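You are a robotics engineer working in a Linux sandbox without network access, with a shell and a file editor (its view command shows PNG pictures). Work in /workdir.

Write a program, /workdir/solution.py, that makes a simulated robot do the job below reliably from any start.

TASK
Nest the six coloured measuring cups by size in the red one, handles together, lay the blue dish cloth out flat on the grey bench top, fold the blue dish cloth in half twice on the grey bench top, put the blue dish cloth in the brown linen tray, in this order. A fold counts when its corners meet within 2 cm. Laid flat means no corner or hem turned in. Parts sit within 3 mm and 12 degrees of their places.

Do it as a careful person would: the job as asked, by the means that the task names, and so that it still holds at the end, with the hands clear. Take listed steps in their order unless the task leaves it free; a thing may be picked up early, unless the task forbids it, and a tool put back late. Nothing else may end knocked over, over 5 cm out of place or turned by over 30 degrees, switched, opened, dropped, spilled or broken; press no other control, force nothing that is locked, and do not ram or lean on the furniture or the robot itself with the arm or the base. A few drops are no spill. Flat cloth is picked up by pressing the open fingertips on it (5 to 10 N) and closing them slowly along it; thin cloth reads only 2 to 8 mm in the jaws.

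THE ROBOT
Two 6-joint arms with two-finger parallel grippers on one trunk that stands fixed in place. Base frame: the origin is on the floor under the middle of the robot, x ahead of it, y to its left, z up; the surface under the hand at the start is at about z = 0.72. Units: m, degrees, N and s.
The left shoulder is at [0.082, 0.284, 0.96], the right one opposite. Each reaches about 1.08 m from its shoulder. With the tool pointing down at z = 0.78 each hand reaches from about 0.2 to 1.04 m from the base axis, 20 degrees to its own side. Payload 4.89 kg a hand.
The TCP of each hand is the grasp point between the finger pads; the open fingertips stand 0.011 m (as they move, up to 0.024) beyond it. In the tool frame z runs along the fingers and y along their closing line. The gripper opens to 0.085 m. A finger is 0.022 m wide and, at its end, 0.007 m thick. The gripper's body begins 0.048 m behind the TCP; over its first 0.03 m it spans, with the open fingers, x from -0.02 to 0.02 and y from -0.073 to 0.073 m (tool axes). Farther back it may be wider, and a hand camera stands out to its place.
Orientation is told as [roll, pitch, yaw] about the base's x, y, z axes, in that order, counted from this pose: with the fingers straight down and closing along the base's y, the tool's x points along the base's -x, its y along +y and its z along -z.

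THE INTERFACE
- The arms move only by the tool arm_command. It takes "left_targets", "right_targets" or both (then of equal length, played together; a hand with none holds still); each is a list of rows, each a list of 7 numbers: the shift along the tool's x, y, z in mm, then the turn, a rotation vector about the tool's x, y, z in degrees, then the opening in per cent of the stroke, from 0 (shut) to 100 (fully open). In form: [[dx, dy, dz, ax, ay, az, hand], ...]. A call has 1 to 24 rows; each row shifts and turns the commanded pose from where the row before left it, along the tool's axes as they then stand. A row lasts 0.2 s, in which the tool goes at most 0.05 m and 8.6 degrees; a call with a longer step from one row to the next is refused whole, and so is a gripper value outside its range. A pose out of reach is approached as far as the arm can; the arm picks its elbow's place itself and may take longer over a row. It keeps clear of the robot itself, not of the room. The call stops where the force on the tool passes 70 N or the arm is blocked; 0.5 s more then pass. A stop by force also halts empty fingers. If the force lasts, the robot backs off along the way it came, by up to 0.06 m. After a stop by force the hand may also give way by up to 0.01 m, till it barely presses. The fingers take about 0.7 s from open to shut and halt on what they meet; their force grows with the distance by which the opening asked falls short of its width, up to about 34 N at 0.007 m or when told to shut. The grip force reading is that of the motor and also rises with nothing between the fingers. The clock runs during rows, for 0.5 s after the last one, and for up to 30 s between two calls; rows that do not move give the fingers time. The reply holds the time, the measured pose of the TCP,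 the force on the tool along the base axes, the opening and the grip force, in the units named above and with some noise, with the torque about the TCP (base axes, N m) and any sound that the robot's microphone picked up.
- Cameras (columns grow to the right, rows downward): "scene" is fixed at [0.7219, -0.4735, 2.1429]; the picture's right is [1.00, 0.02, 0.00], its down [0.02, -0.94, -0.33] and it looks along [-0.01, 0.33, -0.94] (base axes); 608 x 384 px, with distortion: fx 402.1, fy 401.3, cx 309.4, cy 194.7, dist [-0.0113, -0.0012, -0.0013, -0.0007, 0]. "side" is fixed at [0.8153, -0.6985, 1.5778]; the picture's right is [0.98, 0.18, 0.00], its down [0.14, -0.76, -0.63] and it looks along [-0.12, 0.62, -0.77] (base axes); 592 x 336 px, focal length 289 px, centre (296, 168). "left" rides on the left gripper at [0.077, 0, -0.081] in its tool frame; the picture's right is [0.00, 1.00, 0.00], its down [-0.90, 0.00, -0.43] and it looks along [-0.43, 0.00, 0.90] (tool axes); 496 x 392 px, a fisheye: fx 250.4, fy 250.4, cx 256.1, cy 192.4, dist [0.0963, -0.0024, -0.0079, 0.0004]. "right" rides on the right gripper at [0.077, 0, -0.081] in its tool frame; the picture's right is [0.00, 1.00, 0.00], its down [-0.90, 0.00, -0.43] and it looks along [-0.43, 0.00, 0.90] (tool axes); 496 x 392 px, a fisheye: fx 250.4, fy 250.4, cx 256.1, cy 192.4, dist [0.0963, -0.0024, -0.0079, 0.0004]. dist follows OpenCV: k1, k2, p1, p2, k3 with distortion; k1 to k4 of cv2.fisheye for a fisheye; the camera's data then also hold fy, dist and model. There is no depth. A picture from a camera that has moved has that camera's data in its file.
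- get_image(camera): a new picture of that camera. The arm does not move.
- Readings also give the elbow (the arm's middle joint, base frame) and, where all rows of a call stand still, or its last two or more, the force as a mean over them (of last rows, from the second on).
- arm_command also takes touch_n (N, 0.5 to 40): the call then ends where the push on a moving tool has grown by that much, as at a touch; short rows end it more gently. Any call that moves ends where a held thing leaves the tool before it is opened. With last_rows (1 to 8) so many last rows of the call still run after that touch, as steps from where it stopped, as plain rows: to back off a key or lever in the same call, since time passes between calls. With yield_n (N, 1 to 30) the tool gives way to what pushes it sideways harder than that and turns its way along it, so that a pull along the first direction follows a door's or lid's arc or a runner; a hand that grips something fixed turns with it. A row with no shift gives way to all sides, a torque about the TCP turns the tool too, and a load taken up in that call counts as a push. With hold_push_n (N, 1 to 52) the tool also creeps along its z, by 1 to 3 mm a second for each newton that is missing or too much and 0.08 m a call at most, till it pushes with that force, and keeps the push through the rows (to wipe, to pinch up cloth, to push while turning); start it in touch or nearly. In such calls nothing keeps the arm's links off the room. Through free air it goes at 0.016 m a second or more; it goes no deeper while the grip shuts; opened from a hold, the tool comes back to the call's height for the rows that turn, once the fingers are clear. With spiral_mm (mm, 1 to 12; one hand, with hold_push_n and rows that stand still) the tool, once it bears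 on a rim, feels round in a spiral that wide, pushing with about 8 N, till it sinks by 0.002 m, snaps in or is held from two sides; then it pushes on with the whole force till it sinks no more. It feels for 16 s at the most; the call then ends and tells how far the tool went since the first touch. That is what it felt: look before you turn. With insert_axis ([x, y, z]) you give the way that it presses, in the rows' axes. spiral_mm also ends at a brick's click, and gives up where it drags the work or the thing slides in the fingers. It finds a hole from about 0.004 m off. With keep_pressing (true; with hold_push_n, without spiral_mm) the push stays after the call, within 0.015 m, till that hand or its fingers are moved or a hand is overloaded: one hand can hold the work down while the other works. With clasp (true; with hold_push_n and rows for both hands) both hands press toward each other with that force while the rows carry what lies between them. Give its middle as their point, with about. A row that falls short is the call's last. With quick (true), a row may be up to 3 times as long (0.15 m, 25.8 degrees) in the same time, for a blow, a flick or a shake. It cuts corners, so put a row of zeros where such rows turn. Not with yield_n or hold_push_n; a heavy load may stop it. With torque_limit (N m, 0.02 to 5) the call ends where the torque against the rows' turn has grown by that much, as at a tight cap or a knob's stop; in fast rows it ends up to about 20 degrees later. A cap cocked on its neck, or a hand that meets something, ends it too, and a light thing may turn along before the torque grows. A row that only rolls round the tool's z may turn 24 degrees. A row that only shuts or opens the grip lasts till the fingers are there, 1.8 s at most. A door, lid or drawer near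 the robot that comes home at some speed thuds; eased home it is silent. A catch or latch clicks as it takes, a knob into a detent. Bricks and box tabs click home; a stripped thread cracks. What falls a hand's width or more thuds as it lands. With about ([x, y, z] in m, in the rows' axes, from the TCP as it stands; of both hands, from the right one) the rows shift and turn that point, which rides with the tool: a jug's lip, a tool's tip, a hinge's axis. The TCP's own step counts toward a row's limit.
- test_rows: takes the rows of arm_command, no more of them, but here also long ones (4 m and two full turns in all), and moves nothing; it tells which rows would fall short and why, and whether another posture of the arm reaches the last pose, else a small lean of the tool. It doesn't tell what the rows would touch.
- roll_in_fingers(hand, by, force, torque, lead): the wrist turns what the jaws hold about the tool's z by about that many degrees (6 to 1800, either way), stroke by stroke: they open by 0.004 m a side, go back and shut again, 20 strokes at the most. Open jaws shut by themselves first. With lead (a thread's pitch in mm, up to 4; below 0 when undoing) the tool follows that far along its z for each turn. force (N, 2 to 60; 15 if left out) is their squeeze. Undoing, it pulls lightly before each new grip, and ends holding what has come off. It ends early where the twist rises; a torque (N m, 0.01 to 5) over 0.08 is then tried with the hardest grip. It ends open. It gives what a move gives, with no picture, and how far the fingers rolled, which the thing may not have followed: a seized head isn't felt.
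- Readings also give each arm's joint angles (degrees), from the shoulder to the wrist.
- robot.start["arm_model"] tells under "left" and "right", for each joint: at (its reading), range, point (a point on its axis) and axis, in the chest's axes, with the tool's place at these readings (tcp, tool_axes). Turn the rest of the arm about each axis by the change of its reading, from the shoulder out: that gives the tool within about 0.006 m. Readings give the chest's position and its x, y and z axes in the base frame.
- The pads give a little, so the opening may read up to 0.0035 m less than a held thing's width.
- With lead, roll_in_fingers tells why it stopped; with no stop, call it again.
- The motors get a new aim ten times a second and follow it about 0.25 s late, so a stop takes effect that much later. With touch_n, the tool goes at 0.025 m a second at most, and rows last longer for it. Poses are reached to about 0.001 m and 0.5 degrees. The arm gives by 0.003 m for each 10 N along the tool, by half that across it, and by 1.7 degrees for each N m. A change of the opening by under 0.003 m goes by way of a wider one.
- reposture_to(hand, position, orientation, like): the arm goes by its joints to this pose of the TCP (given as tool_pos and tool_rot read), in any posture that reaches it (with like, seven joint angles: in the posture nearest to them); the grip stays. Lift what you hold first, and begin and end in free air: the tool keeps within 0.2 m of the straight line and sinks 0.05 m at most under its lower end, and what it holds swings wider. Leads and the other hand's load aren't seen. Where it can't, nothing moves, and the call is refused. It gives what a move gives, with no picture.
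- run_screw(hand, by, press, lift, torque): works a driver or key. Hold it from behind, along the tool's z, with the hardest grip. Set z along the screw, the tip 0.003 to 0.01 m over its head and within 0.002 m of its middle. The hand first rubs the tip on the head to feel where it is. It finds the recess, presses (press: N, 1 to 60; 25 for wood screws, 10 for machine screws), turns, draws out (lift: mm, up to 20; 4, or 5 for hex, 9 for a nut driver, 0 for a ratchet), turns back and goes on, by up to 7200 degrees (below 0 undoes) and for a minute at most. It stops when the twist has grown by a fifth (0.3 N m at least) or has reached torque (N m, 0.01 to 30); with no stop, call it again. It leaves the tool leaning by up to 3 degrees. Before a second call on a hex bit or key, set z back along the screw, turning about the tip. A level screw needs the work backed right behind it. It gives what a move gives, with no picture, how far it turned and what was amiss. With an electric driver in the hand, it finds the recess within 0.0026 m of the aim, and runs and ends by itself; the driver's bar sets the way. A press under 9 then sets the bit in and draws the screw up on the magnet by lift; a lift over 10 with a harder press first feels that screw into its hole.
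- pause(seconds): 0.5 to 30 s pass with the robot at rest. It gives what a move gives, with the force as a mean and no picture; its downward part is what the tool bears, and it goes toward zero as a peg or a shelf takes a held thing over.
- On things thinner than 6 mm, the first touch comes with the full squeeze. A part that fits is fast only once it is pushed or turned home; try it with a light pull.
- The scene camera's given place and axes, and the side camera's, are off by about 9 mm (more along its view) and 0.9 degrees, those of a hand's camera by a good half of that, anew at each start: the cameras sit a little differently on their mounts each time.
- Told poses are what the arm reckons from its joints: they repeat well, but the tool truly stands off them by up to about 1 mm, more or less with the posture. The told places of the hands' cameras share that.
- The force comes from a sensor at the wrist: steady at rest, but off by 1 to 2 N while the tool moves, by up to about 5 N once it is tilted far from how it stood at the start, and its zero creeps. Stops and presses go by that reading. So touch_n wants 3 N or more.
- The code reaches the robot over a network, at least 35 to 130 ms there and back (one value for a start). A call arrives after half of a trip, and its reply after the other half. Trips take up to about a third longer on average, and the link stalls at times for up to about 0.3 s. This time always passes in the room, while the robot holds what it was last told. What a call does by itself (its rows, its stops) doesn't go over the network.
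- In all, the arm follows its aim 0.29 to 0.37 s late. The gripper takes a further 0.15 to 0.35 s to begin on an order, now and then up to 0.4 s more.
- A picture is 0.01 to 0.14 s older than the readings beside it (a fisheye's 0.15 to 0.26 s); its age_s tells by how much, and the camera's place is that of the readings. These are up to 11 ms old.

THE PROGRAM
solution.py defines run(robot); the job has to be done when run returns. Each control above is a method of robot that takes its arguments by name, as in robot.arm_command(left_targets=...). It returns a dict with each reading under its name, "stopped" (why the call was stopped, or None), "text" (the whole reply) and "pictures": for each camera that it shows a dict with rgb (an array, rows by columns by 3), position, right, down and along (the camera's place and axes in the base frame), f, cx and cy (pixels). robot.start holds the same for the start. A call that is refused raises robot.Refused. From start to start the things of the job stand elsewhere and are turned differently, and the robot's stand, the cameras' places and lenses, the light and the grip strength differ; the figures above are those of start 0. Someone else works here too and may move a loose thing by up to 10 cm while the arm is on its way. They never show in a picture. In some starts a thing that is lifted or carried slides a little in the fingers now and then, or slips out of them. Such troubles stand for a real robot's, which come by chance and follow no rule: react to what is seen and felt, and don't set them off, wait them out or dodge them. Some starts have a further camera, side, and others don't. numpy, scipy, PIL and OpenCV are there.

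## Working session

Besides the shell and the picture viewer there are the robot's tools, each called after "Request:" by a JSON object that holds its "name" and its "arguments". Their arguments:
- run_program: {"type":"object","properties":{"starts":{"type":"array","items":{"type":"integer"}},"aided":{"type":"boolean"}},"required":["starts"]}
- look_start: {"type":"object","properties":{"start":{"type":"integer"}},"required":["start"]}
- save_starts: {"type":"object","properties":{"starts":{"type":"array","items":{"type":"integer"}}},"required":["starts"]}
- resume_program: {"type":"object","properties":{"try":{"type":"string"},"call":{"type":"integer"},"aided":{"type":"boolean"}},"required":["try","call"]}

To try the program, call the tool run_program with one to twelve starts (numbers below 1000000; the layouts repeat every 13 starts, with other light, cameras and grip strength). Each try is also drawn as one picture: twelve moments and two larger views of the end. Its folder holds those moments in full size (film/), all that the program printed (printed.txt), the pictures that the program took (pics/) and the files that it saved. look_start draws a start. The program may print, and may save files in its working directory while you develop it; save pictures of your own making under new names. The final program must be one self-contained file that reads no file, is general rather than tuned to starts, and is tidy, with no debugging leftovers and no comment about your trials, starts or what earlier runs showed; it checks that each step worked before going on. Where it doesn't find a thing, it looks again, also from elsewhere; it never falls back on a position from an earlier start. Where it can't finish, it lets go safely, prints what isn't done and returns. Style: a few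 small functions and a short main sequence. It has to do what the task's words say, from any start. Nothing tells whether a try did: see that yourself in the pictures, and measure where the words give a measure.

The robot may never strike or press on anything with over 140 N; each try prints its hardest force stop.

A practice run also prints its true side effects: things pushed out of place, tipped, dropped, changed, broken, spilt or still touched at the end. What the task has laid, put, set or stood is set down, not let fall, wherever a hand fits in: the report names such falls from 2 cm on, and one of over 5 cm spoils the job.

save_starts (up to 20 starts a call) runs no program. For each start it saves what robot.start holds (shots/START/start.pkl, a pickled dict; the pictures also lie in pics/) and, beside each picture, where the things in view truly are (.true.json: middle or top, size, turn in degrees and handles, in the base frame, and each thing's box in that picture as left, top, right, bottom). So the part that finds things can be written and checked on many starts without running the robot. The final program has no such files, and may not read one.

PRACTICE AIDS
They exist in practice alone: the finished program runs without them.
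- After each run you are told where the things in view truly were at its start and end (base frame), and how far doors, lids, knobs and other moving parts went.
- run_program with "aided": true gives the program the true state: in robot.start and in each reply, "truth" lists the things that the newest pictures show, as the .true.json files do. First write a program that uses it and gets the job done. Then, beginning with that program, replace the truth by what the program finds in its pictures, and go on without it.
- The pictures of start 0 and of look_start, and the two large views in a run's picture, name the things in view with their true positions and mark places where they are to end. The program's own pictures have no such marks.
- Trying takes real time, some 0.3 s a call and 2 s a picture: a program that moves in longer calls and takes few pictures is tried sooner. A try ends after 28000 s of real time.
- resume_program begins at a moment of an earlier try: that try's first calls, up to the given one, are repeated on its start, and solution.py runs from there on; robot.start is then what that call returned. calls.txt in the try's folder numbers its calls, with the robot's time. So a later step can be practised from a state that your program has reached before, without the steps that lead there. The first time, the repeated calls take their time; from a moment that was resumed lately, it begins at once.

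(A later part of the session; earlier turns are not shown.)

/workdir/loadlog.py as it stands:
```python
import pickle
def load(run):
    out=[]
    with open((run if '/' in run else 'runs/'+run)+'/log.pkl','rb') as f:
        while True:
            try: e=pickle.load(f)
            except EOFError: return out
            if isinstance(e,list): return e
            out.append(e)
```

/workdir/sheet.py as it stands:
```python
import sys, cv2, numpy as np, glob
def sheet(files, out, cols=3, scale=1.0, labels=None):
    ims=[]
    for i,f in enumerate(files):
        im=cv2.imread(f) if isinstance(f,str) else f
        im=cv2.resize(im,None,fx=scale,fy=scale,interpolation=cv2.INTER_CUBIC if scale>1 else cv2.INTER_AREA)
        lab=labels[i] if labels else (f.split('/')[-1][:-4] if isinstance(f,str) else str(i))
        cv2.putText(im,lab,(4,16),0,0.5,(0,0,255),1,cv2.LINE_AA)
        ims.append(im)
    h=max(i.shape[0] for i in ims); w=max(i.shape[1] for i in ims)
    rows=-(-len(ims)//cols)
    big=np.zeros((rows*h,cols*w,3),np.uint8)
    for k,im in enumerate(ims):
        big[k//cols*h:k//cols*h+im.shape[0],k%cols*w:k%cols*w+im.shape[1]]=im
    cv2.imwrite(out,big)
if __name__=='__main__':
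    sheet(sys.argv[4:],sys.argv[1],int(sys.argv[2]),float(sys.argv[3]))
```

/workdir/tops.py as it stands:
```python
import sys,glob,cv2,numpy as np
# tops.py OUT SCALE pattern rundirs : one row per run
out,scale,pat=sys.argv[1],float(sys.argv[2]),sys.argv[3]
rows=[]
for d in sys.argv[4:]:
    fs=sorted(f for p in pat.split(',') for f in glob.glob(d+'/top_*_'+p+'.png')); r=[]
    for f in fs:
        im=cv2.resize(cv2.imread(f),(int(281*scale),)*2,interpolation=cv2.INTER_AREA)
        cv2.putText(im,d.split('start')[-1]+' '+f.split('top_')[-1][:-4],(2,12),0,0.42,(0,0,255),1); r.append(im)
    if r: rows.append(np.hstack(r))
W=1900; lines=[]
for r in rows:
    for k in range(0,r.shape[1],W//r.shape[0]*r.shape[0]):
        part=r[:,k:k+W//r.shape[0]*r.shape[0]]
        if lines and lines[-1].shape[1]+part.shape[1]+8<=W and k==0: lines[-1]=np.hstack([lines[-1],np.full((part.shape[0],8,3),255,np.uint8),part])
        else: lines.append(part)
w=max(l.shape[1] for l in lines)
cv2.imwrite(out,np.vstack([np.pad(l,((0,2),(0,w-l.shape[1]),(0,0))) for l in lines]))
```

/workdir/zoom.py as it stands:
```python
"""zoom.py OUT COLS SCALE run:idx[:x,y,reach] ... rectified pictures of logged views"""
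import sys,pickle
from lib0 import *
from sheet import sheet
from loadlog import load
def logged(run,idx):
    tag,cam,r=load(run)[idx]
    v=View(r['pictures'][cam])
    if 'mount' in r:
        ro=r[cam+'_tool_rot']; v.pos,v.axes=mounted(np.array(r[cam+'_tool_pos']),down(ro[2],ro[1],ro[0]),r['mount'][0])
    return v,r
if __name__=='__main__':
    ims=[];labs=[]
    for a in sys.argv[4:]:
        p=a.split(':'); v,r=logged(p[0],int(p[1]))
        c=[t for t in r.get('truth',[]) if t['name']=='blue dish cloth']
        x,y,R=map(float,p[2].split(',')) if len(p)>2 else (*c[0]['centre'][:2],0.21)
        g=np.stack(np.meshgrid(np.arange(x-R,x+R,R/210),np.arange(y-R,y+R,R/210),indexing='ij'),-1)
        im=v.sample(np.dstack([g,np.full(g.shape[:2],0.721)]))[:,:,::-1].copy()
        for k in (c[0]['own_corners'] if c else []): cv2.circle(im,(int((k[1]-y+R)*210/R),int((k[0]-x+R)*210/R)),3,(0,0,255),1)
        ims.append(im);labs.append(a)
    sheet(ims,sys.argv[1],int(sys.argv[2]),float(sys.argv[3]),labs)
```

```bash
cd /workdir && cat src/cloth_see.py src/cloth_do.py
```

```text
SIDE = 0.333                           # the cloth's side
PERIOD = 0.0393                        # of its stripes; the one along a hem is white, the opposite one blue
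CELL = 0.002                           # grain of the top views
HEM_STEP = 0.015
Spot = namedtuple("Spot", "pos hems kind fit")         # on the cloth's outline; hems: along the stripes, then across them


def stripes(across):
    """How blue the cloth is at this distance from the hem that has a blue stripe."""
    return np.clip((0.0128 - np.abs((across + 0.0042 + PERIOD / 2) % PERIOD - PERIOD / 2)) / 0.004 + 0.5, 0, 1)


def blueness(rgb):
    """From 0 to 1 for each pixel: how much it has the blue of the cloth."""
    logs = np.log(rgb.astype(np.float32) + 6)
    logs -= np.median(logs[::4, ::4].reshape(-1, 3) - logs[::4, ::4, 1].reshape(-1, 1), axis=0)
    tint = np.minimum(logs[..., 2] - logs[..., 0], 3.0 * (logs[..., 1] - logs[..., 0]))
    return np.clip((cv2.GaussianBlur(tint, (0, 0), 0.5) - 0.15) / 0.42, 0, 1)


def disc(radius):
    size = 2 * int(round(radius / CELL)) + 1
    return cv2.getStructuringElement(cv2.MORPH_ELLIPSE, (size, size))


class TopView:
    """The cloth as seen from straight above, on a grid round a point of the bench."""

    def __init__(self, view, middle, reach=0.32):
        count = int(reach / CELL)
        self.origin = np.asarray(middle, float) - [count * CELL, count * CELL, 0]
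        self.points = self.place(np.stack(np.mgrid[:2 * count + 1, :2 * count + 1], -1))
        blue = view.sample(self.points, blueness(view.rgb))
        solid = cv2.morphologyEx((blue > 0.6).astype(np.uint8), cv2.MORPH_OPEN, np.ones((2, 2), np.uint8))
        labels, count = ndimage.label(cv2.morphologyEx(solid, cv2.MORPH_CLOSE, disc(0.014)))
        sizes = np.bincount(labels.ravel(), minlength=2)[1:]
        self.mask = ndimage.binary_fill_holes(labels == 1 + sizes.argmax())
        self.blue = blue * cv2.dilate(self.mask.astype(np.uint8), disc(0.024))
        self.soft = cv2.GaussianBlur(self.blue, (0, 0), 0.6)
        self.area = self.mask.sum() * CELL ** 2
        self.body = self.points[self.mask]

    def place(self, cells):
        cells = np.asarray(cells, float)
        return self.origin + np.concatenate([cells * CELL, np.zeros_like(cells[..., :1])], -1)

    def at(self, points, image):
        return value_at(image, (np.asarray(points) - self.origin)[..., 1::-1] / CELL)


def weave(along, across, kind):
    """How blue the flat cloth is at these distances from the two hems of a corner."""
    inside = ramp(np.minimum(along, SIDE - along), 0.004) * ramp(np.minimum(across, SIDE - across), 0.004)
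    return inside * stripes(SIDE - across if kind else across)


def corner_window(along, across):
    near = (np.minimum(along, across) > -0.028) & (np.maximum(along, across) < 0.075) & (along + across < 0.095)
    return near * (0.4 + (np.hypot(along, across) < 0.04))


def fit_patch(top, spot, run, window):
    """Fits a spot that lies this far along and across the stripes from its corner; a fit of 1 is perfect."""
    along, across = np.meshgrid(*[np.arange(-0.027, 0.075, CELL)] * 2)
    weight = window(along, across)
    along, across, weight = (v[weight > 0] for v in (along, across, weight))
    blue = weave(along + run[0], across + run[1], spot.kind)

    def misfit(x):
        first, second = spot.hems @ turn(UP, -np.degrees(x[2]))
        return top.at(spot.pos + level(x) + along[:, None] * first + across[:, None] * second, top.soft) - blue

    x, left = solve(misfit, np.zeros(3), 0.5, (np.zeros(3), np.array([150.0, 150.0, 1.0])), rounds=6)
    return Spot(spot.pos + level(x), spot.hems @ turn(UP, -np.degrees(x[2])), spot.kind,
                1 - np.average(left ** 2, weights=weight) / 0.25)


def trace_hem(top, corner, hem):
    """Follows one hem from a corner for as long as it lies open on the bench; gives (length, spot) pairs."""
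    def window(*offsets):
        return (np.abs(offsets[hem]) < 0.02) * (np.abs(offsets[1 - hem] - 0.014) < 0.03)

    spot, trace, misses = corner, [], 0
    for length in np.arange(HEM_STEP, SIDE - 0.01, HEM_STEP):
        ahead = spot._replace(pos=spot.pos + HEM_STEP * spot.hems[hem])
        spot = fit_patch(top, ahead, np.eye(2)[hem] * length, window)
        if spot.fit > 0.84 and spot.hems[hem] @ ahead.hems[hem] > 0.96:
            trace.append((length, spot))
            misses = 0
        elif (misses := misses + 1) > 2:
            break
        else:
            spot = ahead
    return trace


def find_corners(top, least=0.8):
    """The corners that lie open on the bench, best first."""
    rows, cols = np.nonzero(top.mask)
    padded = np.pad(top.blue, 60)[rows.min():rows.max() + 121, cols.min():cols.max() + 121][::2, ::2]
    offsets = np.stack(np.mgrid[-22:23, -22:23], -1) * 2 * CELL
    scores, guesses = [], []
    for angle, kind, side in itertools.product(range(0, 360, 6), (0, 1), (90, -90)):
        hems = np.array([heading(angle), heading(angle + side)])
        along, across = np.moveaxis(offsets @ hems[:, :2].T, 2, 0)
        blue, weight = weave(along, across, kind).astype(np.float32), corner_window(along, across).astype(np.float32)
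        error = (cv2.matchTemplate(padded ** 2, weight, cv2.TM_CCORR) + np.sum(weight * blue ** 2)
                 - 2 * cv2.matchTemplate(padded, weight * blue, cv2.TM_CCORR))
        scores.append(1 - error / weight.sum() / 0.25)
        guesses.append((hems, kind, 0))
    best, which = np.max(scores, axis=0), np.argmax(scores, axis=0)
    peaks = np.argwhere((best == ndimage.maximum_filter(best, 9)) & (best > least - 0.15))
    rough = [Spot(top.place(2 * cell + [rows.min() - 16, cols.min() - 16]), *guesses[which[tuple(cell)]]) for cell in peaks]
    corners = []
    for corner in sorted((fit_patch(top, spot, (0, 0), corner_window) for spot in rough), key=lambda c: -c.fit):
        if corner.fit > least and all(np.linalg.norm(corner.pos - c.pos) > 0.05 for c in corners):
            corners.append(corner)
    return corners


def find_tips(top):
    """The points where the cloth's outline sticks out, as (place, direction into the cloth, bluntness)."""
    outline = max(cv2.findContours(top.mask.astype(np.uint8), cv2.RETR_EXTERNAL, cv2.CHAIN_APPROX_NONE)[0], key=len)
    cells = outline[:, 0, ::-1]
    window = disc(0.05).astype(np.float32)
    cover = cv2.filter2D(top.mask.astype(np.float32), -1, window / window.sum())[cells[:, 0], cells[:, 1]]
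    tips = []
    for i in np.argsort(cover):
        place = top.place(cells[i])
        if cover[i] < 0.52 and all(np.linalg.norm(place - tip[0]) > 0.06 for tip in tips):
            near = top.body[np.linalg.norm(top.body - place, axis=1) < 0.055]
            tips.append((place, unit(near.mean(axis=0) - place), cover[i]))
    return tips


def closer_corner(view, corner):
    """A corner as a close look shows it, or None."""
    def window(along, across):
        return (np.minimum(along, across) > -0.01) * (np.maximum(along, across) < 0.055) * (np.maximum(along, across) > 0.02)

    top = TopView(view, level(corner.pos) + (BENCH_Z + 0.002) * UP, 0.12)
    for spot in find_corners(top, 0.72) if top.area > 0.002 else []:
        if np.linalg.norm(spot.pos - corner.pos) < 0.04 and spot.hems.sum(axis=0) @ corner.hems.sum(axis=0) > 1.8:
            return fit_patch(top, spot, (0, 0), window)


def see_corner(rig, bench, corner, sound=lambda view, spot: True):
    """A corner from close above, or None if neither of two looks shows it sound."""
    hand = bench.nearer_hand(corner.pos)
    for distance in (0.25, 0.3):
        view = rig.look(hand, corner.pos + 0.02 * corner.hems.sum(axis=0), distance)
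        if (spot := closer_corner(view, corner)) and sound(view, spot):
            return spot
        hand = other(hand) if abs(corner.pos[1]) < 0.1 else hand


def dog_eared(view, corner):
    """Whether the stripes break off or are shaded where they run into a corner."""
    along, across = np.meshgrid(np.arange(0.005, 0.06, 0.001), np.arange(0.001, 0.034, 0.001))
    logs = np.log(cv2.GaussianBlur(view.rgb.astype(np.float32), (0, 0), 0.7) + 6)
    patch = view.sample(corner.pos + np.stack([along, across], -1) @ corner.hems, logs)
    plain = np.median(patch[:, 28:], axis=1, keepdims=True)
    change = np.min([np.linalg.norm(patch - np.roll(plain, k, axis=0), axis=2) for k in range(-3, 4)], axis=0)
    return np.count_nonzero(change[3:-3, :23] > 0.4) > 30


def quarter_points(view, corner):
    """The points of the open cloth in the quarter that has this corner. Its white is a little warmer than the bench's grey."""
    points = corner.pos + np.stack(np.meshgrid(*[np.arange(-0.03, 0.17, 0.001)] * 2), -1) @ corner.hems
    logs = np.log(cv2.GaussianBlur(view.rgb.astype(np.float32), (0, 0), 0.8) + 6)
    warmth, blue = view.sample(points, logs[..., 0] - logs[..., 2]), view.sample(points, blueness(view.rgb)) > 0.5
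    white = (np.abs(warmth - np.percentile(warmth[55:130, 55:130], 90)) < 0.028) & (ndimage.distance_transform_edt(~blue) < 14)
    light, square = view.sample(points, logs[..., 2]), np.ones((5, 5), np.uint8)
    cloth = ((blue | white) & (light > np.median(light[55:130, 55:130]) - 0.7)).astype(np.uint8)
    cloth = cv2.morphologyEx(cv2.morphologyEx(cloth, cv2.MORPH_CLOSE, square), cv2.MORPH_OPEN, square)
    labels = ndimage.label(cloth)[0]
    return points[labels == 1 + np.bincount(labels.ravel(), minlength=2)[1:].argmax()]


def see_cloth(rig, bench, aim):
    """A top view of the cloth, from over the place where it is expected or else from over where it shows."""
    detours = [bench.at(bench.edge + 0.2), bench.tray.middle, bench.at(bench.edge + 0.45), bench.cups]
    for _ in range(8):
        aim = level(aim) + (BENCH_Z + 0.001) * UP
        view = rig.look("right", aim - [0.02, 0, 0], 0.5)
        top = TopView(view, aim)
        if top.area > 0.06 * SIDE ** 2:
            middle = (top.body.min(axis=0) + top.body.max(axis=0)) / 2
            if np.linalg.norm(middle - aim) < 0.09:
                bench.update(Colours(view))
                return top
            aim = middle
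        elif detours:
            aim = detours.pop(0)
    raise Stuck("the cloth is nowhere in sight")


# A pinch: where the fingers meet, the way from the outer to the inner finger, the gap to start from and, for a
# pinch that closes along a hem, the way that the cloth lies. A hold is two pinches with the cloth's length between.
Grip = namedtuple("Grip", "pos inward gap body")
Hold = namedtuple("Hold", "grips length worth hem")
ALONG, OUT, IN = 0, 1, -1              # two hands close along their line, or across it with the cameras out or in
CORNER_GAP, CORNER_INSET = 0.042, 0.012        # of a pinch at a corner: the opening, and how far inside the hems it starts
HEM_GAP, HEM_INSET = 0.044, 0.029              # of a pinch across a hem


def tip_pose(place, rot, gap):
    """The TCP's position with the fingertips' lowest edge at a place."""
    return place + 0.011 * abs(rot[2, 0]) * UP - tip_reach(gap) * rot[:, 2]


def reached(hand, place, rot, gap):
    """The waypoint that has the fingertips at a place, leaning forward as far as the arm needs."""
    for angle in range(0, 61, 2):
        tilted = turn([0, 1, 0], -angle) @ rot
        if stretch(hand, tip_pose(place, tilted, gap), tilted) < FULL_STRETCH:
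            break
    return tip_pose(place, tilted, gap), tilted, gap


def pair(middle, yaw, span, facing, lean=0.0, gap=0.0):
    """A waypoint for each hand, with the fingertips that far apart on a line across the heading yaw."""
    ahead, side = heading(yaw), heading(yaw + 90)
    splay = np.clip((0.22 - span) * 155, 0, 18) * abs(facing) * (span > 0)
    return {h: reached(h, middle + OUTWARD[h] * span / 2 * side,
                       turn(side, -lean) @ turn(ahead, -OUTWARD[h] * splay) @ down(yaw - 90 * OUTWARD[h] * facing), gap)
            for h in HANDS}


def swing(start, yaw, end, span, facing, lean=0.0, gap=0.0):
    """The waypoints that take a pair from start, where it is turned by yaw, to end, where it is square to the bench."""
    return [pair(start + (end - start) * t, yaw * (1 - t), span, facing, lean * t * t, gap)
            for t in np.linspace(0, 1, 3 + int(abs(yaw) / 12))]


def together(points, hands=HANDS):
    return {h: [p[h] for p in points] for h in hands}


def holding(rig):
    """The hands that are shut on something as thin as the cloth."""
    return [h for h in HANDS if rig.gap[h] < 0.001 and 0.0006 < rig.width(h) < 0.022]


def shifted(rig, hand, shift):
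    """The waypoint that far from where a hand is, leaned as far as the arm needs."""
    pos = rig.pos(hand) + shift
    return pos, leaned(hand, pos, rig.rot(hand)), None


def carry(rig, points, step, hands=HANDS):
    """Takes the cloth through these waypoints; tells whether the hands still have it."""
    return not rig.move(together(points, hands), step=step) and holding(rig) == list(hands)


def let_go(rig):
    """Opens the fingers and takes both hands up."""
    rig.move({h: [(None, None, HEM_GAP), *STILL, shifted(rig, h, 0.09 * UP)] for h in HANDS}, step=0.03)


def corner_grip(corner, hem):
    along, body = corner.hems[hem], corner.hems[1 - hem]
    return Grip(corner.pos + CORNER_GAP * along + CORNER_INSET * (along + body), along, CORNER_GAP, body)


def edge_grip(place, inward):
    return Grip(place + HEM_INSET * inward, inward, HEM_GAP, None)


def start_of(grip):
    """Where a pinch begins: a corner is drawn in towards the inner finger, which stays in place."""
    return grip.pos - grip.inward * grip.gap / 2 * (grip.body is not None)


def corner_holds(corners):
    """Holds on two corners that are the ends of one hem."""
    for (a, b), hem in itertools.product(itertools.combinations(corners, 2), (0, 1)):
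        way, span = unit(b.pos - a.pos), np.linalg.norm(b.pos - a.pos)
        if (0.27 < span < SIDE + 0.015 and min(a.hems[hem] @ way, -b.hems[hem] @ way) > 0.8
                and a.hems[1 - hem] @ b.hems[1 - hem] > 0.5 and (a.kind == b.kind) == (hem == 0)):
            yield Hold((corner_grip(a, hem), corner_grip(b, hem)), SIDE - 2 * (CORNER_INSET + CORNER_GAP) + 0.015,
                       4 + 10 * (min(a.fit, 0.95) + min(b.fit, 0.95) - 1.9) + 25 * min(span - 0.315, 0), None)


def hem_holds(top, corners):
    """Holds on a corner and on a place farther along one of its hems."""
    for corner, hem in itertools.product(corners, (0, 1)):
        first = edge_grip(corner.pos + (HEM_INSET - 0.015) * corner.hems[hem], corner.hems[1 - hem])
        for length, spot in trace_hem(top, corner, hem):
            yield Hold((first, edge_grip(spot.pos, spot.hems[1 - hem])), min(length - 0.02, 0.28),
                       1.2 + 6 * np.linalg.norm(spot.pos - corner.pos) + 14 * min(corner.fit - 0.95, 0), hem)


def tip_holds(top, corners):
    """Holds on two places where the outline sticks out."""
    tips = [(edge_grip(place, inward), 1.05 - bluntness) for place, inward, bluntness in find_tips(top)]
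    tips += [(edge_grip(c.pos, unit(c.hems.sum(axis=0))), c.fit) for c in corners]
    for (a, first), (b, second) in itertools.combinations(tips, 2):
        span = np.linalg.norm(a.pos - b.pos)
        yield Hold((a, b), 0.28, (first + second) / 2 + 3 * min(span, 0.24) - 4 * max(span - SIDE, 0), None)


def pinch_axes(hand, grip, yaw, bench):
    """The tool axes near a yaw with which a hand can make this pinch, the most upright first."""
    rot = down(yaw + wrap(2 * (bearing(grip.inward) + 90 - yaw)) / 2)
    for lean in (0, 8, -8, 16, -16, 24, -24):
        tilted = turn(grip.inward, lean) @ rot
        pos = tip_pose(start_of(grip), tilted, grip.gap)
        if reaches(hand, pos + 0.04 * UP, tilted) and bench.room(pos, tilted, grip.gap) > 0:
            yield abs(lean), (pos, tilted, grip.gap)


def plan_pinches(grips, yaw, facing, bench):
    """The poses from which both hands make their pinches, or None if they can't."""
    options = [list(pinch_axes(h, grips[h], yaw - 60 * OUTWARD[h] * facing, bench)) for h in HANDS]
    for left, right in sorted(itertools.product(*options), key=lambda both: both[0][0] + both[1][0]):
        poses = {"left": left[1], "right": right[1]}
        if room_between(poses) > 0.004:
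            return poses


Plan = namedtuple("Plan", "hold grips poses middle yaw span facing away")


def choose_plan(holds, bench, missed, released, last_hem, sideways):
    """The most promising hold that the arms can take: at a side or not, as asked, and unlike the last and those that missed."""
    ways = []
    for hold in holds:
        for left, right in itertools.permutations(hold.grips):
            yaw = wrap(bearing(left.pos - right.pos) - 90)
            behind = (left.inward + right.inward if left.body is None else left.body) @ heading(yaw) < 0
            again = (sum(np.linalg.norm(grip.pos - place) < 0.025 for grip in hold.grips for place in missed)
                     + all(any(np.linalg.norm(grip.pos - place) < 0.07 for place in released) for grip in hold.grips)
                     + (hold.hem is not None and hold.hem == last_hem))
            if abs(yaw) < 110 and np.linalg.norm(left.pos - right.pos) > 0.12:
                worth = hold.worth + 1.5 * (sideways == (abs(yaw) > 45)) + 0.3 * behind - abs(yaw) / 500 - 0.4 * again
                ways.append((worth, hold, left, right, yaw, behind))
    for _, hold, left, right, yaw, behind in sorted(ways, key=lambda way: -way[0]):
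        grips, facing = {"left": left, "right": right}, OUT if left.body is None else ALONG
        middle, span = (left.pos + right.pos) / 2, min(np.linalg.norm(left.pos - right.pos), hold.length)
        poses = plan_pinches(grips, yaw, facing, bench)
        if poses and all(room_between(lifted) > 0 and all(reaches(h, *lifted[h][:2]) for h in HANDS)
                         for lifted in swing(middle + 0.18 * UP, yaw, bench.at(middle[0], 0.3), span, facing)):
            return Plan(hold, grips, poses, middle, yaw, span, facing, behind or facing == OUT)


def come_down(rig, poses):
    """Brings the open fingertips from above to just over these poses."""
    high = {h: (pos + 0.12 * UP, leaned(h, pos + 0.12 * UP, rot), gap) for h, (pos, rot, gap) in poses.items()}
    rig.move(together([high, *[{h: (pos + z * UP, rot, gap) for h, (pos, rot, gap) in poses.items()} for z in (0.04, 0.006)]], poses))


def pinch(rig, shifts):
    """Presses the open fingertips on the cloth and closes them, shifting each hand that far; tells whether all caught it."""
    rig.move({h: STILL * 3 + [(rig.pos(h) + shift * i / 8, None, rig.gap[h] * max(7 - i, 0) / 8) for i in range(9)] + STILL * 2
              for h, shift in shifts.items()}, hold_push_n=7)
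    if holding(rig) == list(shifts):
        pressed = {h: [(rig.pos(h) + 0.004 * UP, None, None)] for h in shifts}
        rig.move({h: [shifted(rig, h, 0.05 * UP)] + STILL for h in shifts}, step=0.02)
        if holding(rig) == list(shifts):
            return True
        rig.move(pressed)
    return False


def turn_in(rig, middle, yaw, facing, gap):
    """Takes both hands high over a place, and turns them there like a pair with that yaw."""
    over = middle + 0.2 * UP
    rig.move(together(swing(over, yaw, over + 0.05 * UP, 0.3, facing, gap=gap)[::-1]))


def pull_taut(rig, span, most, ease):
    """Parts the hands until the cloth between them is taut; gives the distance to keep, which is that much less."""
    if span < most - 0.005:
        before = rig.pos("left")[1] - rig.pos("right")[1]
        stopped = rig.move({h: [(rig.pos(h) + [0, OUTWARD[h] * (most - span) / 2, 0], None, None)] for h in HANDS},
                           step=0.003, touch_n=3)
        span += rig.pos("left")[1] - rig.pos("right")[1] - before - ease * bool(stopped)
    return span


def spread_open(rig):
    """Opens the pinches while pressing lightly, so that the outer fingers smooth the corners out."""
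    gap, side = CORNER_GAP + 0.004, unit(level(rig.pos("left") - rig.pos("right")))
    rig.move({h: STILL * 2 + [(rig.pos(h) + side * OUTWARD[h] * gap / 2 * min((i - 1) / 6, 1), None, gap * min(i / 6, 1))
                              for i in range(1, 8)] for h in HANDS}, hold_push_n=6)
    rig.move({h: [shifted(rig, h, 0.09 * UP)] for h in HANDS})


def laying_path(plan, edge):
    """The x and height of the hands on the way from where the cloth hangs free to where it lies."""
    if plan.facing != ALONG:
        return [(edge + 0.08, 0.42), (edge - 0.05, 0.42), (edge - 0.05, 0.25), (edge + 0.12, 0.13), (edge + 0.39, 0.02)]
    if plan.away:
        far = max(edge + 0.335, 0.84)
        return [(edge + 0.05, 0.37), (edge - 0.04, 0.36), (edge - 0.04, 0.27), (edge + 0.12, 0.19), (far - 0.06, 0.05), (far, 0.006)]
    near = max(edge + 0.03, 0.5)
    return [(near + 0.38, 0.37), (near + 0.38, 0.34), (near + 0.08, 0.08), (near, 0.006)]


def haul(rig, bench):
    """Lets the cloth hang from the hand that has it, draws it out along the lane and lets it go."""
    for _ in range(3):
        if hands := holding(rig):
            rig.move({h: [shifted(rig, h, 0.1 * UP)] + ([] if h in hands else [(PARK[h], down(), HEM_GAP)]) for h in HANDS})
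            span = np.linalg.norm(rig.pos("left") - rig.pos("right")) * (len(hands) - 1)
            path = ((0.06, 0.46), (0.2, 0.2), (0.46, 0.02))
            if carry(rig, [pair(bench.at(bench.edge + x, height), 0, span, OUT) for x, height in path], 0.04, hands):
                break
    let_go(rig)


def lay(rig, bench, plan):
    """Spans the pinched cloth between the hands, lets it hang and lays it along the lane; tells whether they kept it."""
    aside = (0.28 - plan.hold.length) / 2 * plan.facing * (1 if plan.grips["left"] is plan.hold.grips[0] else -1)
    path = [bench.at(*point) + [0, aside, 0] for point in laying_path(plan, bench.edge)]
    if not carry(rig, swing(plan.middle + 0.18 * UP, plan.yaw, path[0], plan.span - 0.005, plan.facing), 0.04):
        return False
    span = pull_taut(rig, plan.span - 0.005, plan.hold.length, 0.012)
    return holding(rig) == list(HANDS) and carry(rig, [pair(point, 0, span, plan.facing) for point in path[1:]], 0.035)


def open_further(rig, bench, plan):
    """Carries out a plan; gives the places where pinches missed and those where the cloth was let go."""
    turn_in(rig, plan.middle, plan.yaw, plan.facing, HEM_GAP)
    come_down(rig, plan.poses)
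    if pinch(rig, {h: grip.pos - start_of(grip) for h, grip in plan.grips.items()}) and not lay(rig, bench, plan):
        haul(rig, bench)
        return [], []
    missed = [grip.pos for h, grip in plan.grips.items() if h not in holding(rig)]
    released = [level(rig.pos(h) + 0.024 * rig.rot(h)[:, 2]) + BENCH_Z * UP for h in HANDS if not missed]
    spread_open(rig) if plan.facing == ALONG else let_go(rig)
    return missed, released


def fetch(rig, bench, top, missed):
    """Takes the cloth with one hand, by a tip or else by its middle, and hauls it into the lane; gives where that missed."""
    middle = top.body[np.linalg.norm(top.body - top.body.mean(axis=0), axis=1).argmin()]
    grips = [edge_grip(place, inward) for place, inward, _ in find_tips(top)] + [Grip(middle, heading(yaw), 0.07, None) for yaw in (0, 90)]
    grips.sort(key=lambda grip: sum(np.linalg.norm(grip.pos - place) < 0.025 for place in missed))
    for grip, hand in itertools.product(grips, HANDS[::-1]):
        for _, pose in pinch_axes(hand, grip, -60 * OUTWARD[hand], bench):
            rig.move({h: [(PARK[h], down(), HEM_GAP)] for h in HANDS})
            come_down(rig, {hand: pose})
            caught = pinch(rig, {hand: np.zeros(3)})
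            haul(rig, bench)
            return [] if caught else [grip.pos]
    raise Stuck("the cloth lies where no hand gets at it")
```

```bash
cd /workdir && cat crop.py closeups.py row.py; sed -n '/^NESTED/,$p' runs/063_start260/out.txt | grep -v '^CN\|^ \|^PH\|^stroke' | cut -c1-230 | head -70
```

```text
"""crop.py SCALE x0,y0,x1,y1 run:idx ... -> view/a.png"""
import sys,cv2,numpy as np
from sheet import sheet
from loadlog import load
s=float(sys.argv[1]); x0,y0,x1,y1=map(int,sys.argv[2].split(',')); ims=[];labs=[];C={}
for a in sys.argv[3:]:
    run,idx=a.split(':'); L=C.setdefault(run,None) or load('runs/'+run); C[run]=L
    for i in map(int,idx.split(',')):
        tag,cam,r=L[i]; im=r['pictures'][cam]['rgb'][:,:,::-1].astype(np.float32)
        im=np.clip(im*min(2,235/np.percentile(im,99)),0,255).astype(np.uint8)[y0:y1,x0:x1]
        im=cv2.resize(im,None,fx=s,fy=s,interpolation=cv2.INTER_CUBIC); cv2.putText(im,f'{run[-3:]} #{i} {tag}',(2,12),0,0.45,(0,0,255),1); ims.append(np.pad(im,((0,2),(0,2),(0,0))))
n=max(1,1950//ims[0].shape[1]); n=min(n,len(ims))
while len(ims)%n: ims.append(ims[0]*0)
cv2.imwrite('view/a.png',np.vstack([np.hstack(ims[i:i+n]) for i in range(0,len(ims),n)]))
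"""closeups.py OUT run:first[,first..] : the four close looks that start at that log index, round the nearest true corner"""
import sys
from lib0 import *
from loadlog import load
from zoom import logged
rows=[]
for a in sys.argv[2:]:
    run,idx=a.split(':'); L=load('runs/'+run)
    for i0 in map(int,idx.split(',')):
        row=[]
        for i in range(i0,i0+4):
            tag,cam,r=L[i]; v=View(r['pictures'][cam]); ro=r[cam+'_tool_rot']; v.pos,v.axes=mounted(np.array(r[cam+'_tool_pos']),down(ro[2],ro[1],ro[0]),r['mount'][0])
            c=next(t for e in L[i::-1] for t in e[2].get('truth',[]) if t['name']=='blue dish cloth'); oc=np.array(c['own_corners'])
            aim=v.pos+down(ro[2],ro[1],ro[0])@SIGHT*0.25
            k=oc[np.linalg.norm(oc-aim,axis=1).argmin()]; m=k+0.015*unit(level(oc.mean(0)-k))
            g=np.stack(np.mgrid[-115:115,-115:115],-1)*0.0005
            im=v.sample(np.concatenate([m[:2]+g,np.full((230,230,1),0.721)],-1))[:,:,::-1].astype(np.float32); im=np.clip(im*230/np.percentile(im,97),0,255).astype(np.uint8)
            cv2.circle(im,tuple(int(x) for x in (k-m)[1::-1]*2000+115),2,(0,0,255),-1); cv2.putText(im,'%s:%d z%d'%(run[-3:],i,(k[2]-0.72)*1000),(1,10),0,0.4,(0,0,0),1)
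            row.append(np.pad(im,((0,1),(0,1),(0,0))))
        rows.append(np.pad(np.hstack(row),((0,0),(0,6),(0,0))))
while len(rows)%2: rows.append(rows[0]*0)
cv2.imwrite(sys.argv[1],np.vstack([np.hstack(rows[i:i+2]) for i in range(0,len(rows),2)]))
"""row.py SCALE run idx... : logged pictures side by side -> view/a.png"""
import sys,pickle,cv2,numpy as np
from sheet import sheet
from loadlog import load
L=load(sys.argv[2]); ims=[];labs=[]
for i in map(int,sys.argv[3:]):
    tag,cam,r=L[i]; im=r['pictures'][cam]['rgb'][:,:,::-1].astype(np.float32)
    if cam=='side': im=cv2.resize(im[20:270,90:406],(496,392),interpolation=cv2.INTER_CUBIC)
    ims.append(np.clip(im*min(2,235/np.percentile(im,99)),0,255).astype(np.uint8)); labs.append(f'#{i} {tag} {cam}')
s=float(sys.argv[1]); sheet(ims,'view/a.png',min(len(ims),int(1950/(496*s))),s,labs)
NESTED 169.4
SEE 0 #29 p t 172.8 area 0.188 [81, 80] ('open', 0.22, [165, 111, 67, 201], 0.794) plan facing 1 yaw -48 span 0.164/0.280 away 1
pinch True [0.002, 0.0044] 193.2
taut 0.1592 0.1489 stopped in row 3 (left hand): the force on the tool changed by as much as was asked; the commanded pose now lies on the row's line, as far along as the tool got
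SEE 1 #30 p t 211.8 area 0.387 [85, 84] ('open', 0.42, [125, 291, 31, 168], 0.772) plan facing 1 yaw 53 span 0.230/0.280 away 1
pinch True [0.0024, 0.0064] 230.9
taut 0.2248 0.2462 stopped in row 8 (left hand): the force on the tool changed by as much as was asked; the commanded pose now lies on the row's line, as far along as the tool got
SEE 2 #32 p t 251.8 area 0.383 [97, 79] ('open', 0.39, [109, 272, 245, 199], 0.776) plan facing 1 yaw 22 span 0.218/0.280 away 1
!!SHORT left 263.8 [0.8469, 0.0439, 0.7503] [0.8472, 0.0438, 0.7474] stopped in row 10 (right hand): the held thing left the tool; the commanded pose is now the measured one 0.0055 [0.1, -0.91, 6.58]
!!SHORT right 263.8 [0.9312, -0.1567, 0.7495] [0.9312, -0.156, 0.747] stopped in row 10 (right hand): the held thing left the tool; the commanded pose is now the measured one 0.0117 [-1.48, -0.39, 6.5]
pinch True [0.0033, 0.0044] 265.3
taut 0.213 0.2015 stopped in row 3 (right hand): the force on the tool changed by as much as was asked; the commanded pose now lies on the row's line, as far along as the tool got
SEE 3 #34 p t 285.0 area 0.250 [96, 77] ('open', 0.27, [39, 266, 233, 119], 0.757) plan facing 1 yaw 31 span 0.197/0.280 away 1
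!!SHORT left 303.8 [0.8234, 0.0074, 0.7972] [0.8231, 0.0076, 0.7891] stopped in row 4 (left hand): the held thing left the tool; the commanded pose is now the measured one 0.0 [-0.4, -0.5, -0.4]
!!SHORT right 303.8 [0.9262, -0.1589, 0.7972] [0.9262, -0.1586, 0.789] stopped in row 4 (left hand): the held thing left the tool; the commanded pose is now the measured one 0.0035 [-0.4, -1.2, -0.6]
pinch False [0.0, 0.0035] 304.7
SEE 4 #36 p t 313.7 area 0.257 [95, 80] ('open', 0.27, [46, 256, 241, 116], 0.76) plan facing 1 yaw -1 span 0.213/0.280 away 1
pinch True [0.0055, 0.0024] 331.3
taut 0.2078 0.1954 stopped in row 3 (right hand): the force on the tool changed by as much as was asked; the commanded pose now lies on the row's line, as far along as the tool got
SEE 5 #38 p t 351.3 area 0.279 [96] ('open', 0.31, [53, 215, 226, 176], 0.763) plan facing 1 yaw 23 span 0.190/0.280 away 1
!!SHORT left 363.1 [0.8481, 0.0573, 0.7492] [0.8488, 0.0553, 0.7484] stopped in row 8 (left hand): the held thing left the tool; the commanded pose is now the measured one 0.0172 [0.17, -1.11, 6.44]
!!SHORT right 363.1 [0.9228, -0.119, 0.7502] [0.9237, -0.1168, 0.7468] stopped in row 8 (left hand): the held thing left the tool; the commanded pose is now the measured one 0.0165 [-0.86, -0.45, 5.88]
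pinch True [0.0059, 0.0048] 364.5
taut 0.1854 0.1894 stopped in row 5 (left hand): the force on the tool changed by as much as was asked; the commanded pose now lies on the row's line, as far along as the tool got
SEE 6 #40 p t 385.5 area 0.203 [] ('open', 0.21, [35, 219, 160, 70], 0.769) plan facing 1 yaw -17 span 0.207/0.280 away 1
pinch True [0.0033, 0.0073] 404.5
taut 0.2022 0.2232 stopped in row 8 (left hand): the force on the tool changed by as much as was asked; the commanded pose now lies on the row's line, as far along as the tool got
SEE 7 #42 p t 424.7 area 0.287 [99] ('open', 0.31, [96, 205, 241, 141], 0.763) plan facing 1 yaw 35 span 0.214/0.280 away 1
pinch True [0.0015, 0.0035] 445.3
taut 0.2085 0.2656 stopped in row 12 (left hand): the force on the tool changed by as much as was asked; the commanded pose now lies on the row's line, as far along as the tool got
SEE 8 #44 p t 466.6 area 0.341 [92] ('open', 0.36, [271, 197, 264, 310], 0.773) plan facing 1 yaw -41 span 0.234/0.250 away 1
pinch True [0.0024, 0.0024] 486.1
taut 0.2292 0.2502 None
SEE 9 #45 p t 502.5 area 0.727 [97, 90, 94] ('open', 0.75, [256, 325, 192, 318], 0.755) plan facing 0 yaw -8 span 0.225/0.240 away 0
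pinch True [0.0024, 0.0024] 513.5
taut 0.2203 0.2408 None
SEE 10 #46 p t 534.2 area 0.934 [99, 99, 82, 76] ('open', 0.96, [328, 318, 308, 333], 0.739) plan facing 0 yaw 2 span 0.227/0.240 away 1
pinch True [0.0024, 0.0024] 546.2
taut 0.2222 0.2406 None
SEE 11 #48 open t 580.3 area 0.958 [] ('open', 1.0, [330, 329, 329, 328], 0.729) None
CLOSE #49 592.8 wbbw t7 | ([330, 329, 329, 328], 0.729, [6, 4, 2, 1])
SEE 12 #53 open t 606.1 area 0.957 [] ('open', 1.0, [330, 329, 328, 328], 0.73) None
CLOSE #54 618.8 wbbw ok | ([330, 329, 328, 328], 0.73, [6, 5, 1, 1])
FLAT [330, 329, 328, 328] 0.73 err [[-6, 2], [-5, -2], [0, -2], [0, -2]]
TAB 1 True [2.0, 2.0] 656.4
taut 0.265 0.2768 stopped in row 4 (left hand): the force on the tool changed by as much as was asked; the commanded pose now lies on the row's line, as far along as the tool got
EAR #66
EAR #67
SPOILT the corners of a fold don't meet 682.6
HAUL [] 682.6
SEE 13 #69 p t 687.0 area 0.485 [99, 98, 98, 98] ('open', 0.53, [3, 331, 6, 333], 0.731) plan facing 0 yaw 0 span 0.229/0.240 away 1
pinch True [0.0077, 0.0024] 698.4
taut 0.2237 0.2401 None
SEE 14 #70 p t 717.4 area 0.451 [93, 92, 96] ('open', 0.5, [134, 336, 5, 228], 0.765) plan facing 0 yaw 0 span 0.228/0.240 away 1
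pinch True [0.0059, 0.0029] 729.0
taut 0.2231 0.2395 None
SEE 15 #71 p t 747.7 area 0.468 [92, 97, 92, 81] ('open', 0.51, [161, 336, 13, 240], 0.768) plan facing 0 yaw 0 span 0.229/0.240 away 1
pinch True [0.0048, 0.0024] 759.2
taut 0.2236 0.2391 None
SEE 16 #72 p t 780.7 area 0.478 [96, 90, 75] ('open', 0.51, [173, 333, 2, 243], 0.767) plan facing 1 yaw -2 span 0.265/0.265 away 1
!!SHORT left 797.8 [0.8671, 0.0995, 0.7986] [0.867, 0.0998, 0.791] stopped in row 4 (left hand): the held thing left the tool; the commanded pose is now the measured one 0.0 [0.2, 0.5, 0.3]
!!SHORT right 797.8 [0.8558, -0.1694, 0.7956] [0.8554, -0.1696, 0.7867] stopped in row 4 (left hand): the held thing left the tool; the commanded pose is now the measured one 0.0024 [-0.3, -0.7, -0.4]
pinch False [0.0, 0.0024] 798.7
SEE 17 #73 p t 804.5 area 0.475 [97, 97, 96] ('open', 0.51, [172, 331, 34, 235], 0.765) plan facing 0 yaw 1 span 0.226/0.240 away 1
pinch True [0.0024, 0.0024] 816.7
taut 0.2208 0.24 None
SEE 18 #74 open t 840.1 area 0.947 [] ('open', 0.98, [332, 331, 319, 330], 0.735) None
CLOSE #75 852.5 wbbw ok | ([332, 331, 319, 330], 0.735, [3, 4, 2, 1])
FLAT [332, 331, 319, 330] 0.735 err [[-2, 3], [-5, 1], [-2, -1], [-1, 1]]
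TAB 1 False [0.0, 2.0] 913.5
```

```bash
cd /workdir && python tops.py view/a.png 0.6 'p,open,box' runs/063_start260
```

```text
(no output)
```

View /workdir/view/a.png

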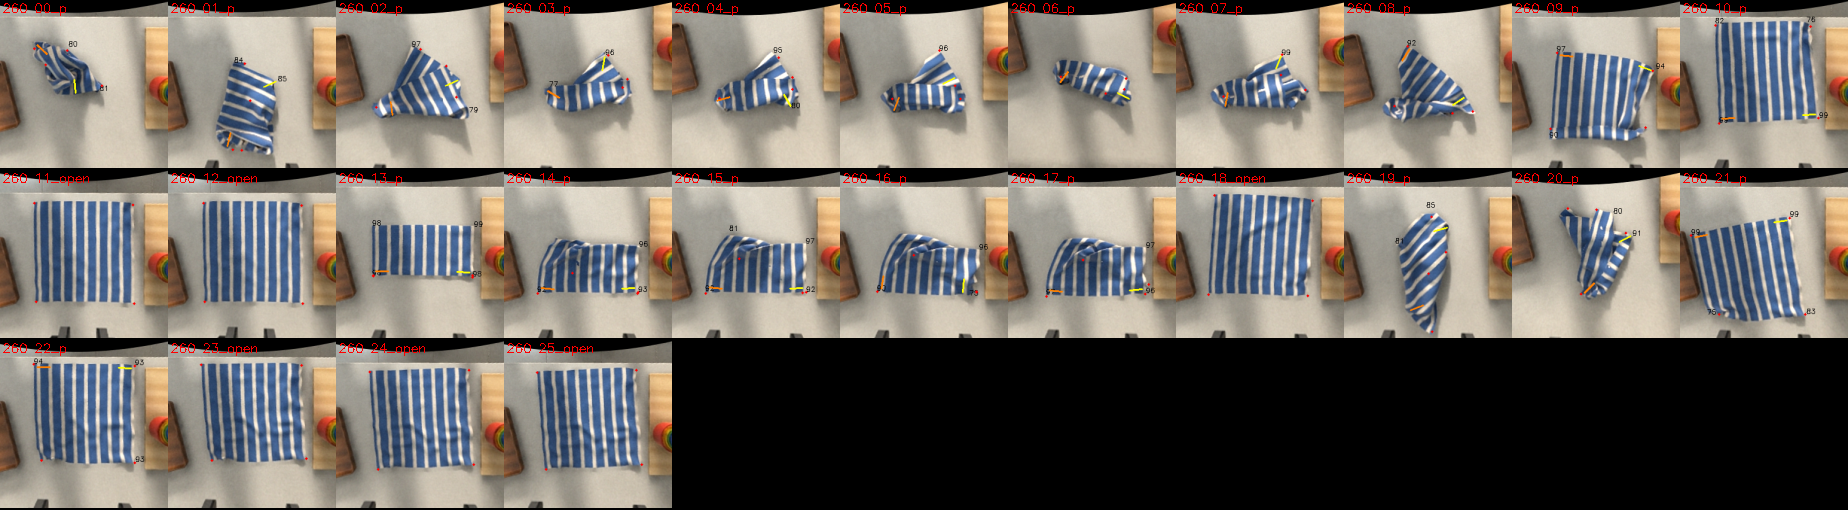

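```bash
cd /workdir && python crop.py 1.9 120,70,390,300 063_start260:66,67 063_start265:55,56,82,83; grep -A1 -B2 '^EAR' runs/063_start26[05]/out.txt | cut -c1-200; grep -A3 'SPOILT the corners' runs/063_start265/out.txt | cut -c1-200; cat stacks.py laid1.py
```

```text
runs/063_start260/out.txt-PH #62 bit1   -272  -15  80 | -284   -7  65 | 291 [2.0, 2.0] 0.802 659.4
runs/063_start260/out.txt-PH #65 laid1   -17   -1  31 |  -13    1  27 | 35 [2.0, 2.0] 0.757 668.3
runs/063_start260/out.txt:EAR #66
runs/063_start260/out.txt:EAR #67
runs/063_start260/out.txt-CN #67 corner None
--
runs/063_start265/out.txt-PH #52 bit2    142   -2   1 |  144    0   1 | -142    1  72 | -142    2  74 | 295 [2.9, 2.6] 0.794 423.0
runs/063_start265/out.txt-PH #54 laid2     7   -2   1 |    8    0   1 |   -9    1  34 |   -7    2  35 | 37 [2.9, 2.9] 0.756 431.6
runs/063_start265/out.txt:EAR #55
runs/063_start265/out.txt:EAR #56
runs/063_start265/out.txt-CN #56 corner None
--
runs/063_start265/out.txt-PH #79 bit2    140   -3   2 |  143   -2   1 | -141    2  69 | -143    3  74 | 295 [2.9, 2.9] 0.794 690.6
runs/063_start265/out.txt-PH #81 laid2     7   -1   2 |    8    1   1 |   -9    0  31 |   -7    1  33 | 35 [2.9, 2.9] 0.753 699.2
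runs/063_start265/out.txt:EAR #82
runs/063_start265/out.txt:EAR #83
runs/063_start265/out.txt-CN #83 corner None
SPOILT the corners of a fold don't meet 443.0
HAUL [] 443.0
SEE 6 #57 p t 447.8 area 0.216 [99, 99, 99, 98] ('open', 0.26, [2, 5, 5, 7], 0.737) plan facing 1 yaw -1 span 0.137/0.160 away 1
pinch True [0.0035, 0.0026] 466.0
--
SPOILT the corners of a fold don't meet 710.5
HAUL [] 710.5
SEE 12 #84 p t 715.0 area 0.214 [98, 98, 98, 98] ('open', 0.25, [3, 5, 6, 4], 0.735) plan facing 1 yaw 0 span 0.138/0.175 away 1
pinch True [0.0032, 0.0026] 732.0
"""stacks.py OUT offset rundirs: the STACK looks, rectified round the true corners"""
import sys,re
from lib0 import *
from loadlog import load
def view_of(L,i):
    tag,cam,r=L[i]; v=View(r['pictures'][cam]); ro=r[cam+'_tool_rot']; v.pos,v.axes=mounted(np.array(r[cam+'_tool_pos']),down(ro[2],ro[1],ro[0]),r['mount'][0])
    c=next(t for e in L[i::-1] for t in e[2].get('truth',[]) if t['name']=='blue dish cloth')
    return v,np.array(c['own_corners']),c
if __name__=='__main__':
    ims=[]
    for run in sys.argv[3:]:
        L=load(run)
        for m in re.finditer(r'STACK #(\d+) (\w) (\S+)',open(run+'/out.txt').read()):
            i=int(m[1])+int(sys.argv[2]); v,oc,c=view_of(L,i); k=oc.mean(0); ax=turn(UP,float(m[3]))
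            g=np.stack(np.mgrid[-130:130,-130:130],-1)*0.0005
            z=0.724 if m[2]=='2' else 0.729
            mid=k+0.02*unit(level(np.array(c['centre'])-k)); mid[2]=z
            P=mid+np.concatenate([g,np.zeros((260,260,1))],-1)@ax.T
            im=v.sample(P)[:,:,::-1].astype(np.float32); im=np.clip(im*235/np.percentile(im,98),0,255).astype(np.uint8)
            for q in oc[np.argsort(oc[:,2])]:
                p=(v.on_plane(v.pixels(q[None]),z)[0]-mid)@ax
                cv2.circle(im,(int(p[1]*2000+130),int(p[0]*2000+130)),2,(0,0,255),-1)
            d=max(np.linalg.norm(a-b) for a in oc for b in oc)
            cv2.putText(im,'%s %s %d'%(run[-3:],m[2],d*1000),(1,12),0,0.45,(0,0,0),1)
            ims.append(np.pad(im,((0,2),(0,2),(0,0))))
    while len(ims)%6: ims.append(ims[0]*0)
    cv2.imwrite(sys.argv[1],np.vstack([np.hstack(ims[i:i+6]) for i in range(0,len(ims),6)]))
"""laid1.py OUT rundirs: the close looks at both corner pairs after fold 1"""
import sys,re
from lib0 import *
from loadlog import load
from stacks import view_of
ims=[]
for run in sys.argv[2:]:
    L=load(run); txt=open(run+'/out.txt').read()
    for m in re.finditer(r'PH #(\d+) fold1 (.*)',txt):
        for i in map(int,re.findall(r'CN #(\d+)',txt[:m.start()])[-2:]):
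            v,oc,c=view_of(L,i); mid0=v.on_plane(v.centre[None],0.722)[0]
            pair_=oc[np.argsort(np.linalg.norm(oc-mid0,axis=1))[:2]]; k=pair_[pair_[:,2].argmin()]
            g=np.stack(np.mgrid[-110:110,-110:110],-1)*0.0005; z=0.723
            mid=k+0.03*unit(level(np.array(c['centre'])-k)); mid[2]=z
            im=v.sample(mid+np.concatenate([g,np.zeros((220,220,1))],-1))[:,:,::-1].astype(np.float32); im=np.clip(im*235/np.percentile(im,98),0,255).astype(np.uint8)
            for q in pair_:
                p=(v.on_plane(v.pixels(q[None]),z)[0]-mid)
                cv2.circle(im,(int(p[1]*2000+110),int(p[0]*2000+110)),2,(0,0,255),-1)
            cv2.putText(im,'%s d%d z%d'%(run[-3:],1000*np.linalg.norm(pair_[0]-pair_[1]),1000*pair_[:,2].max()-720),(1,12),0,0.45,(0,0,0),1)
            ims.append(np.pad(im,((0,2),(0,2),(0,0))))
while len(ims)%6: ims.append(ims[0]*0)
cv2.imwrite(sys.argv[1],np.vstack([np.hstack(ims[i:i+6]) for i in range(0,len(ims),6)]))
```

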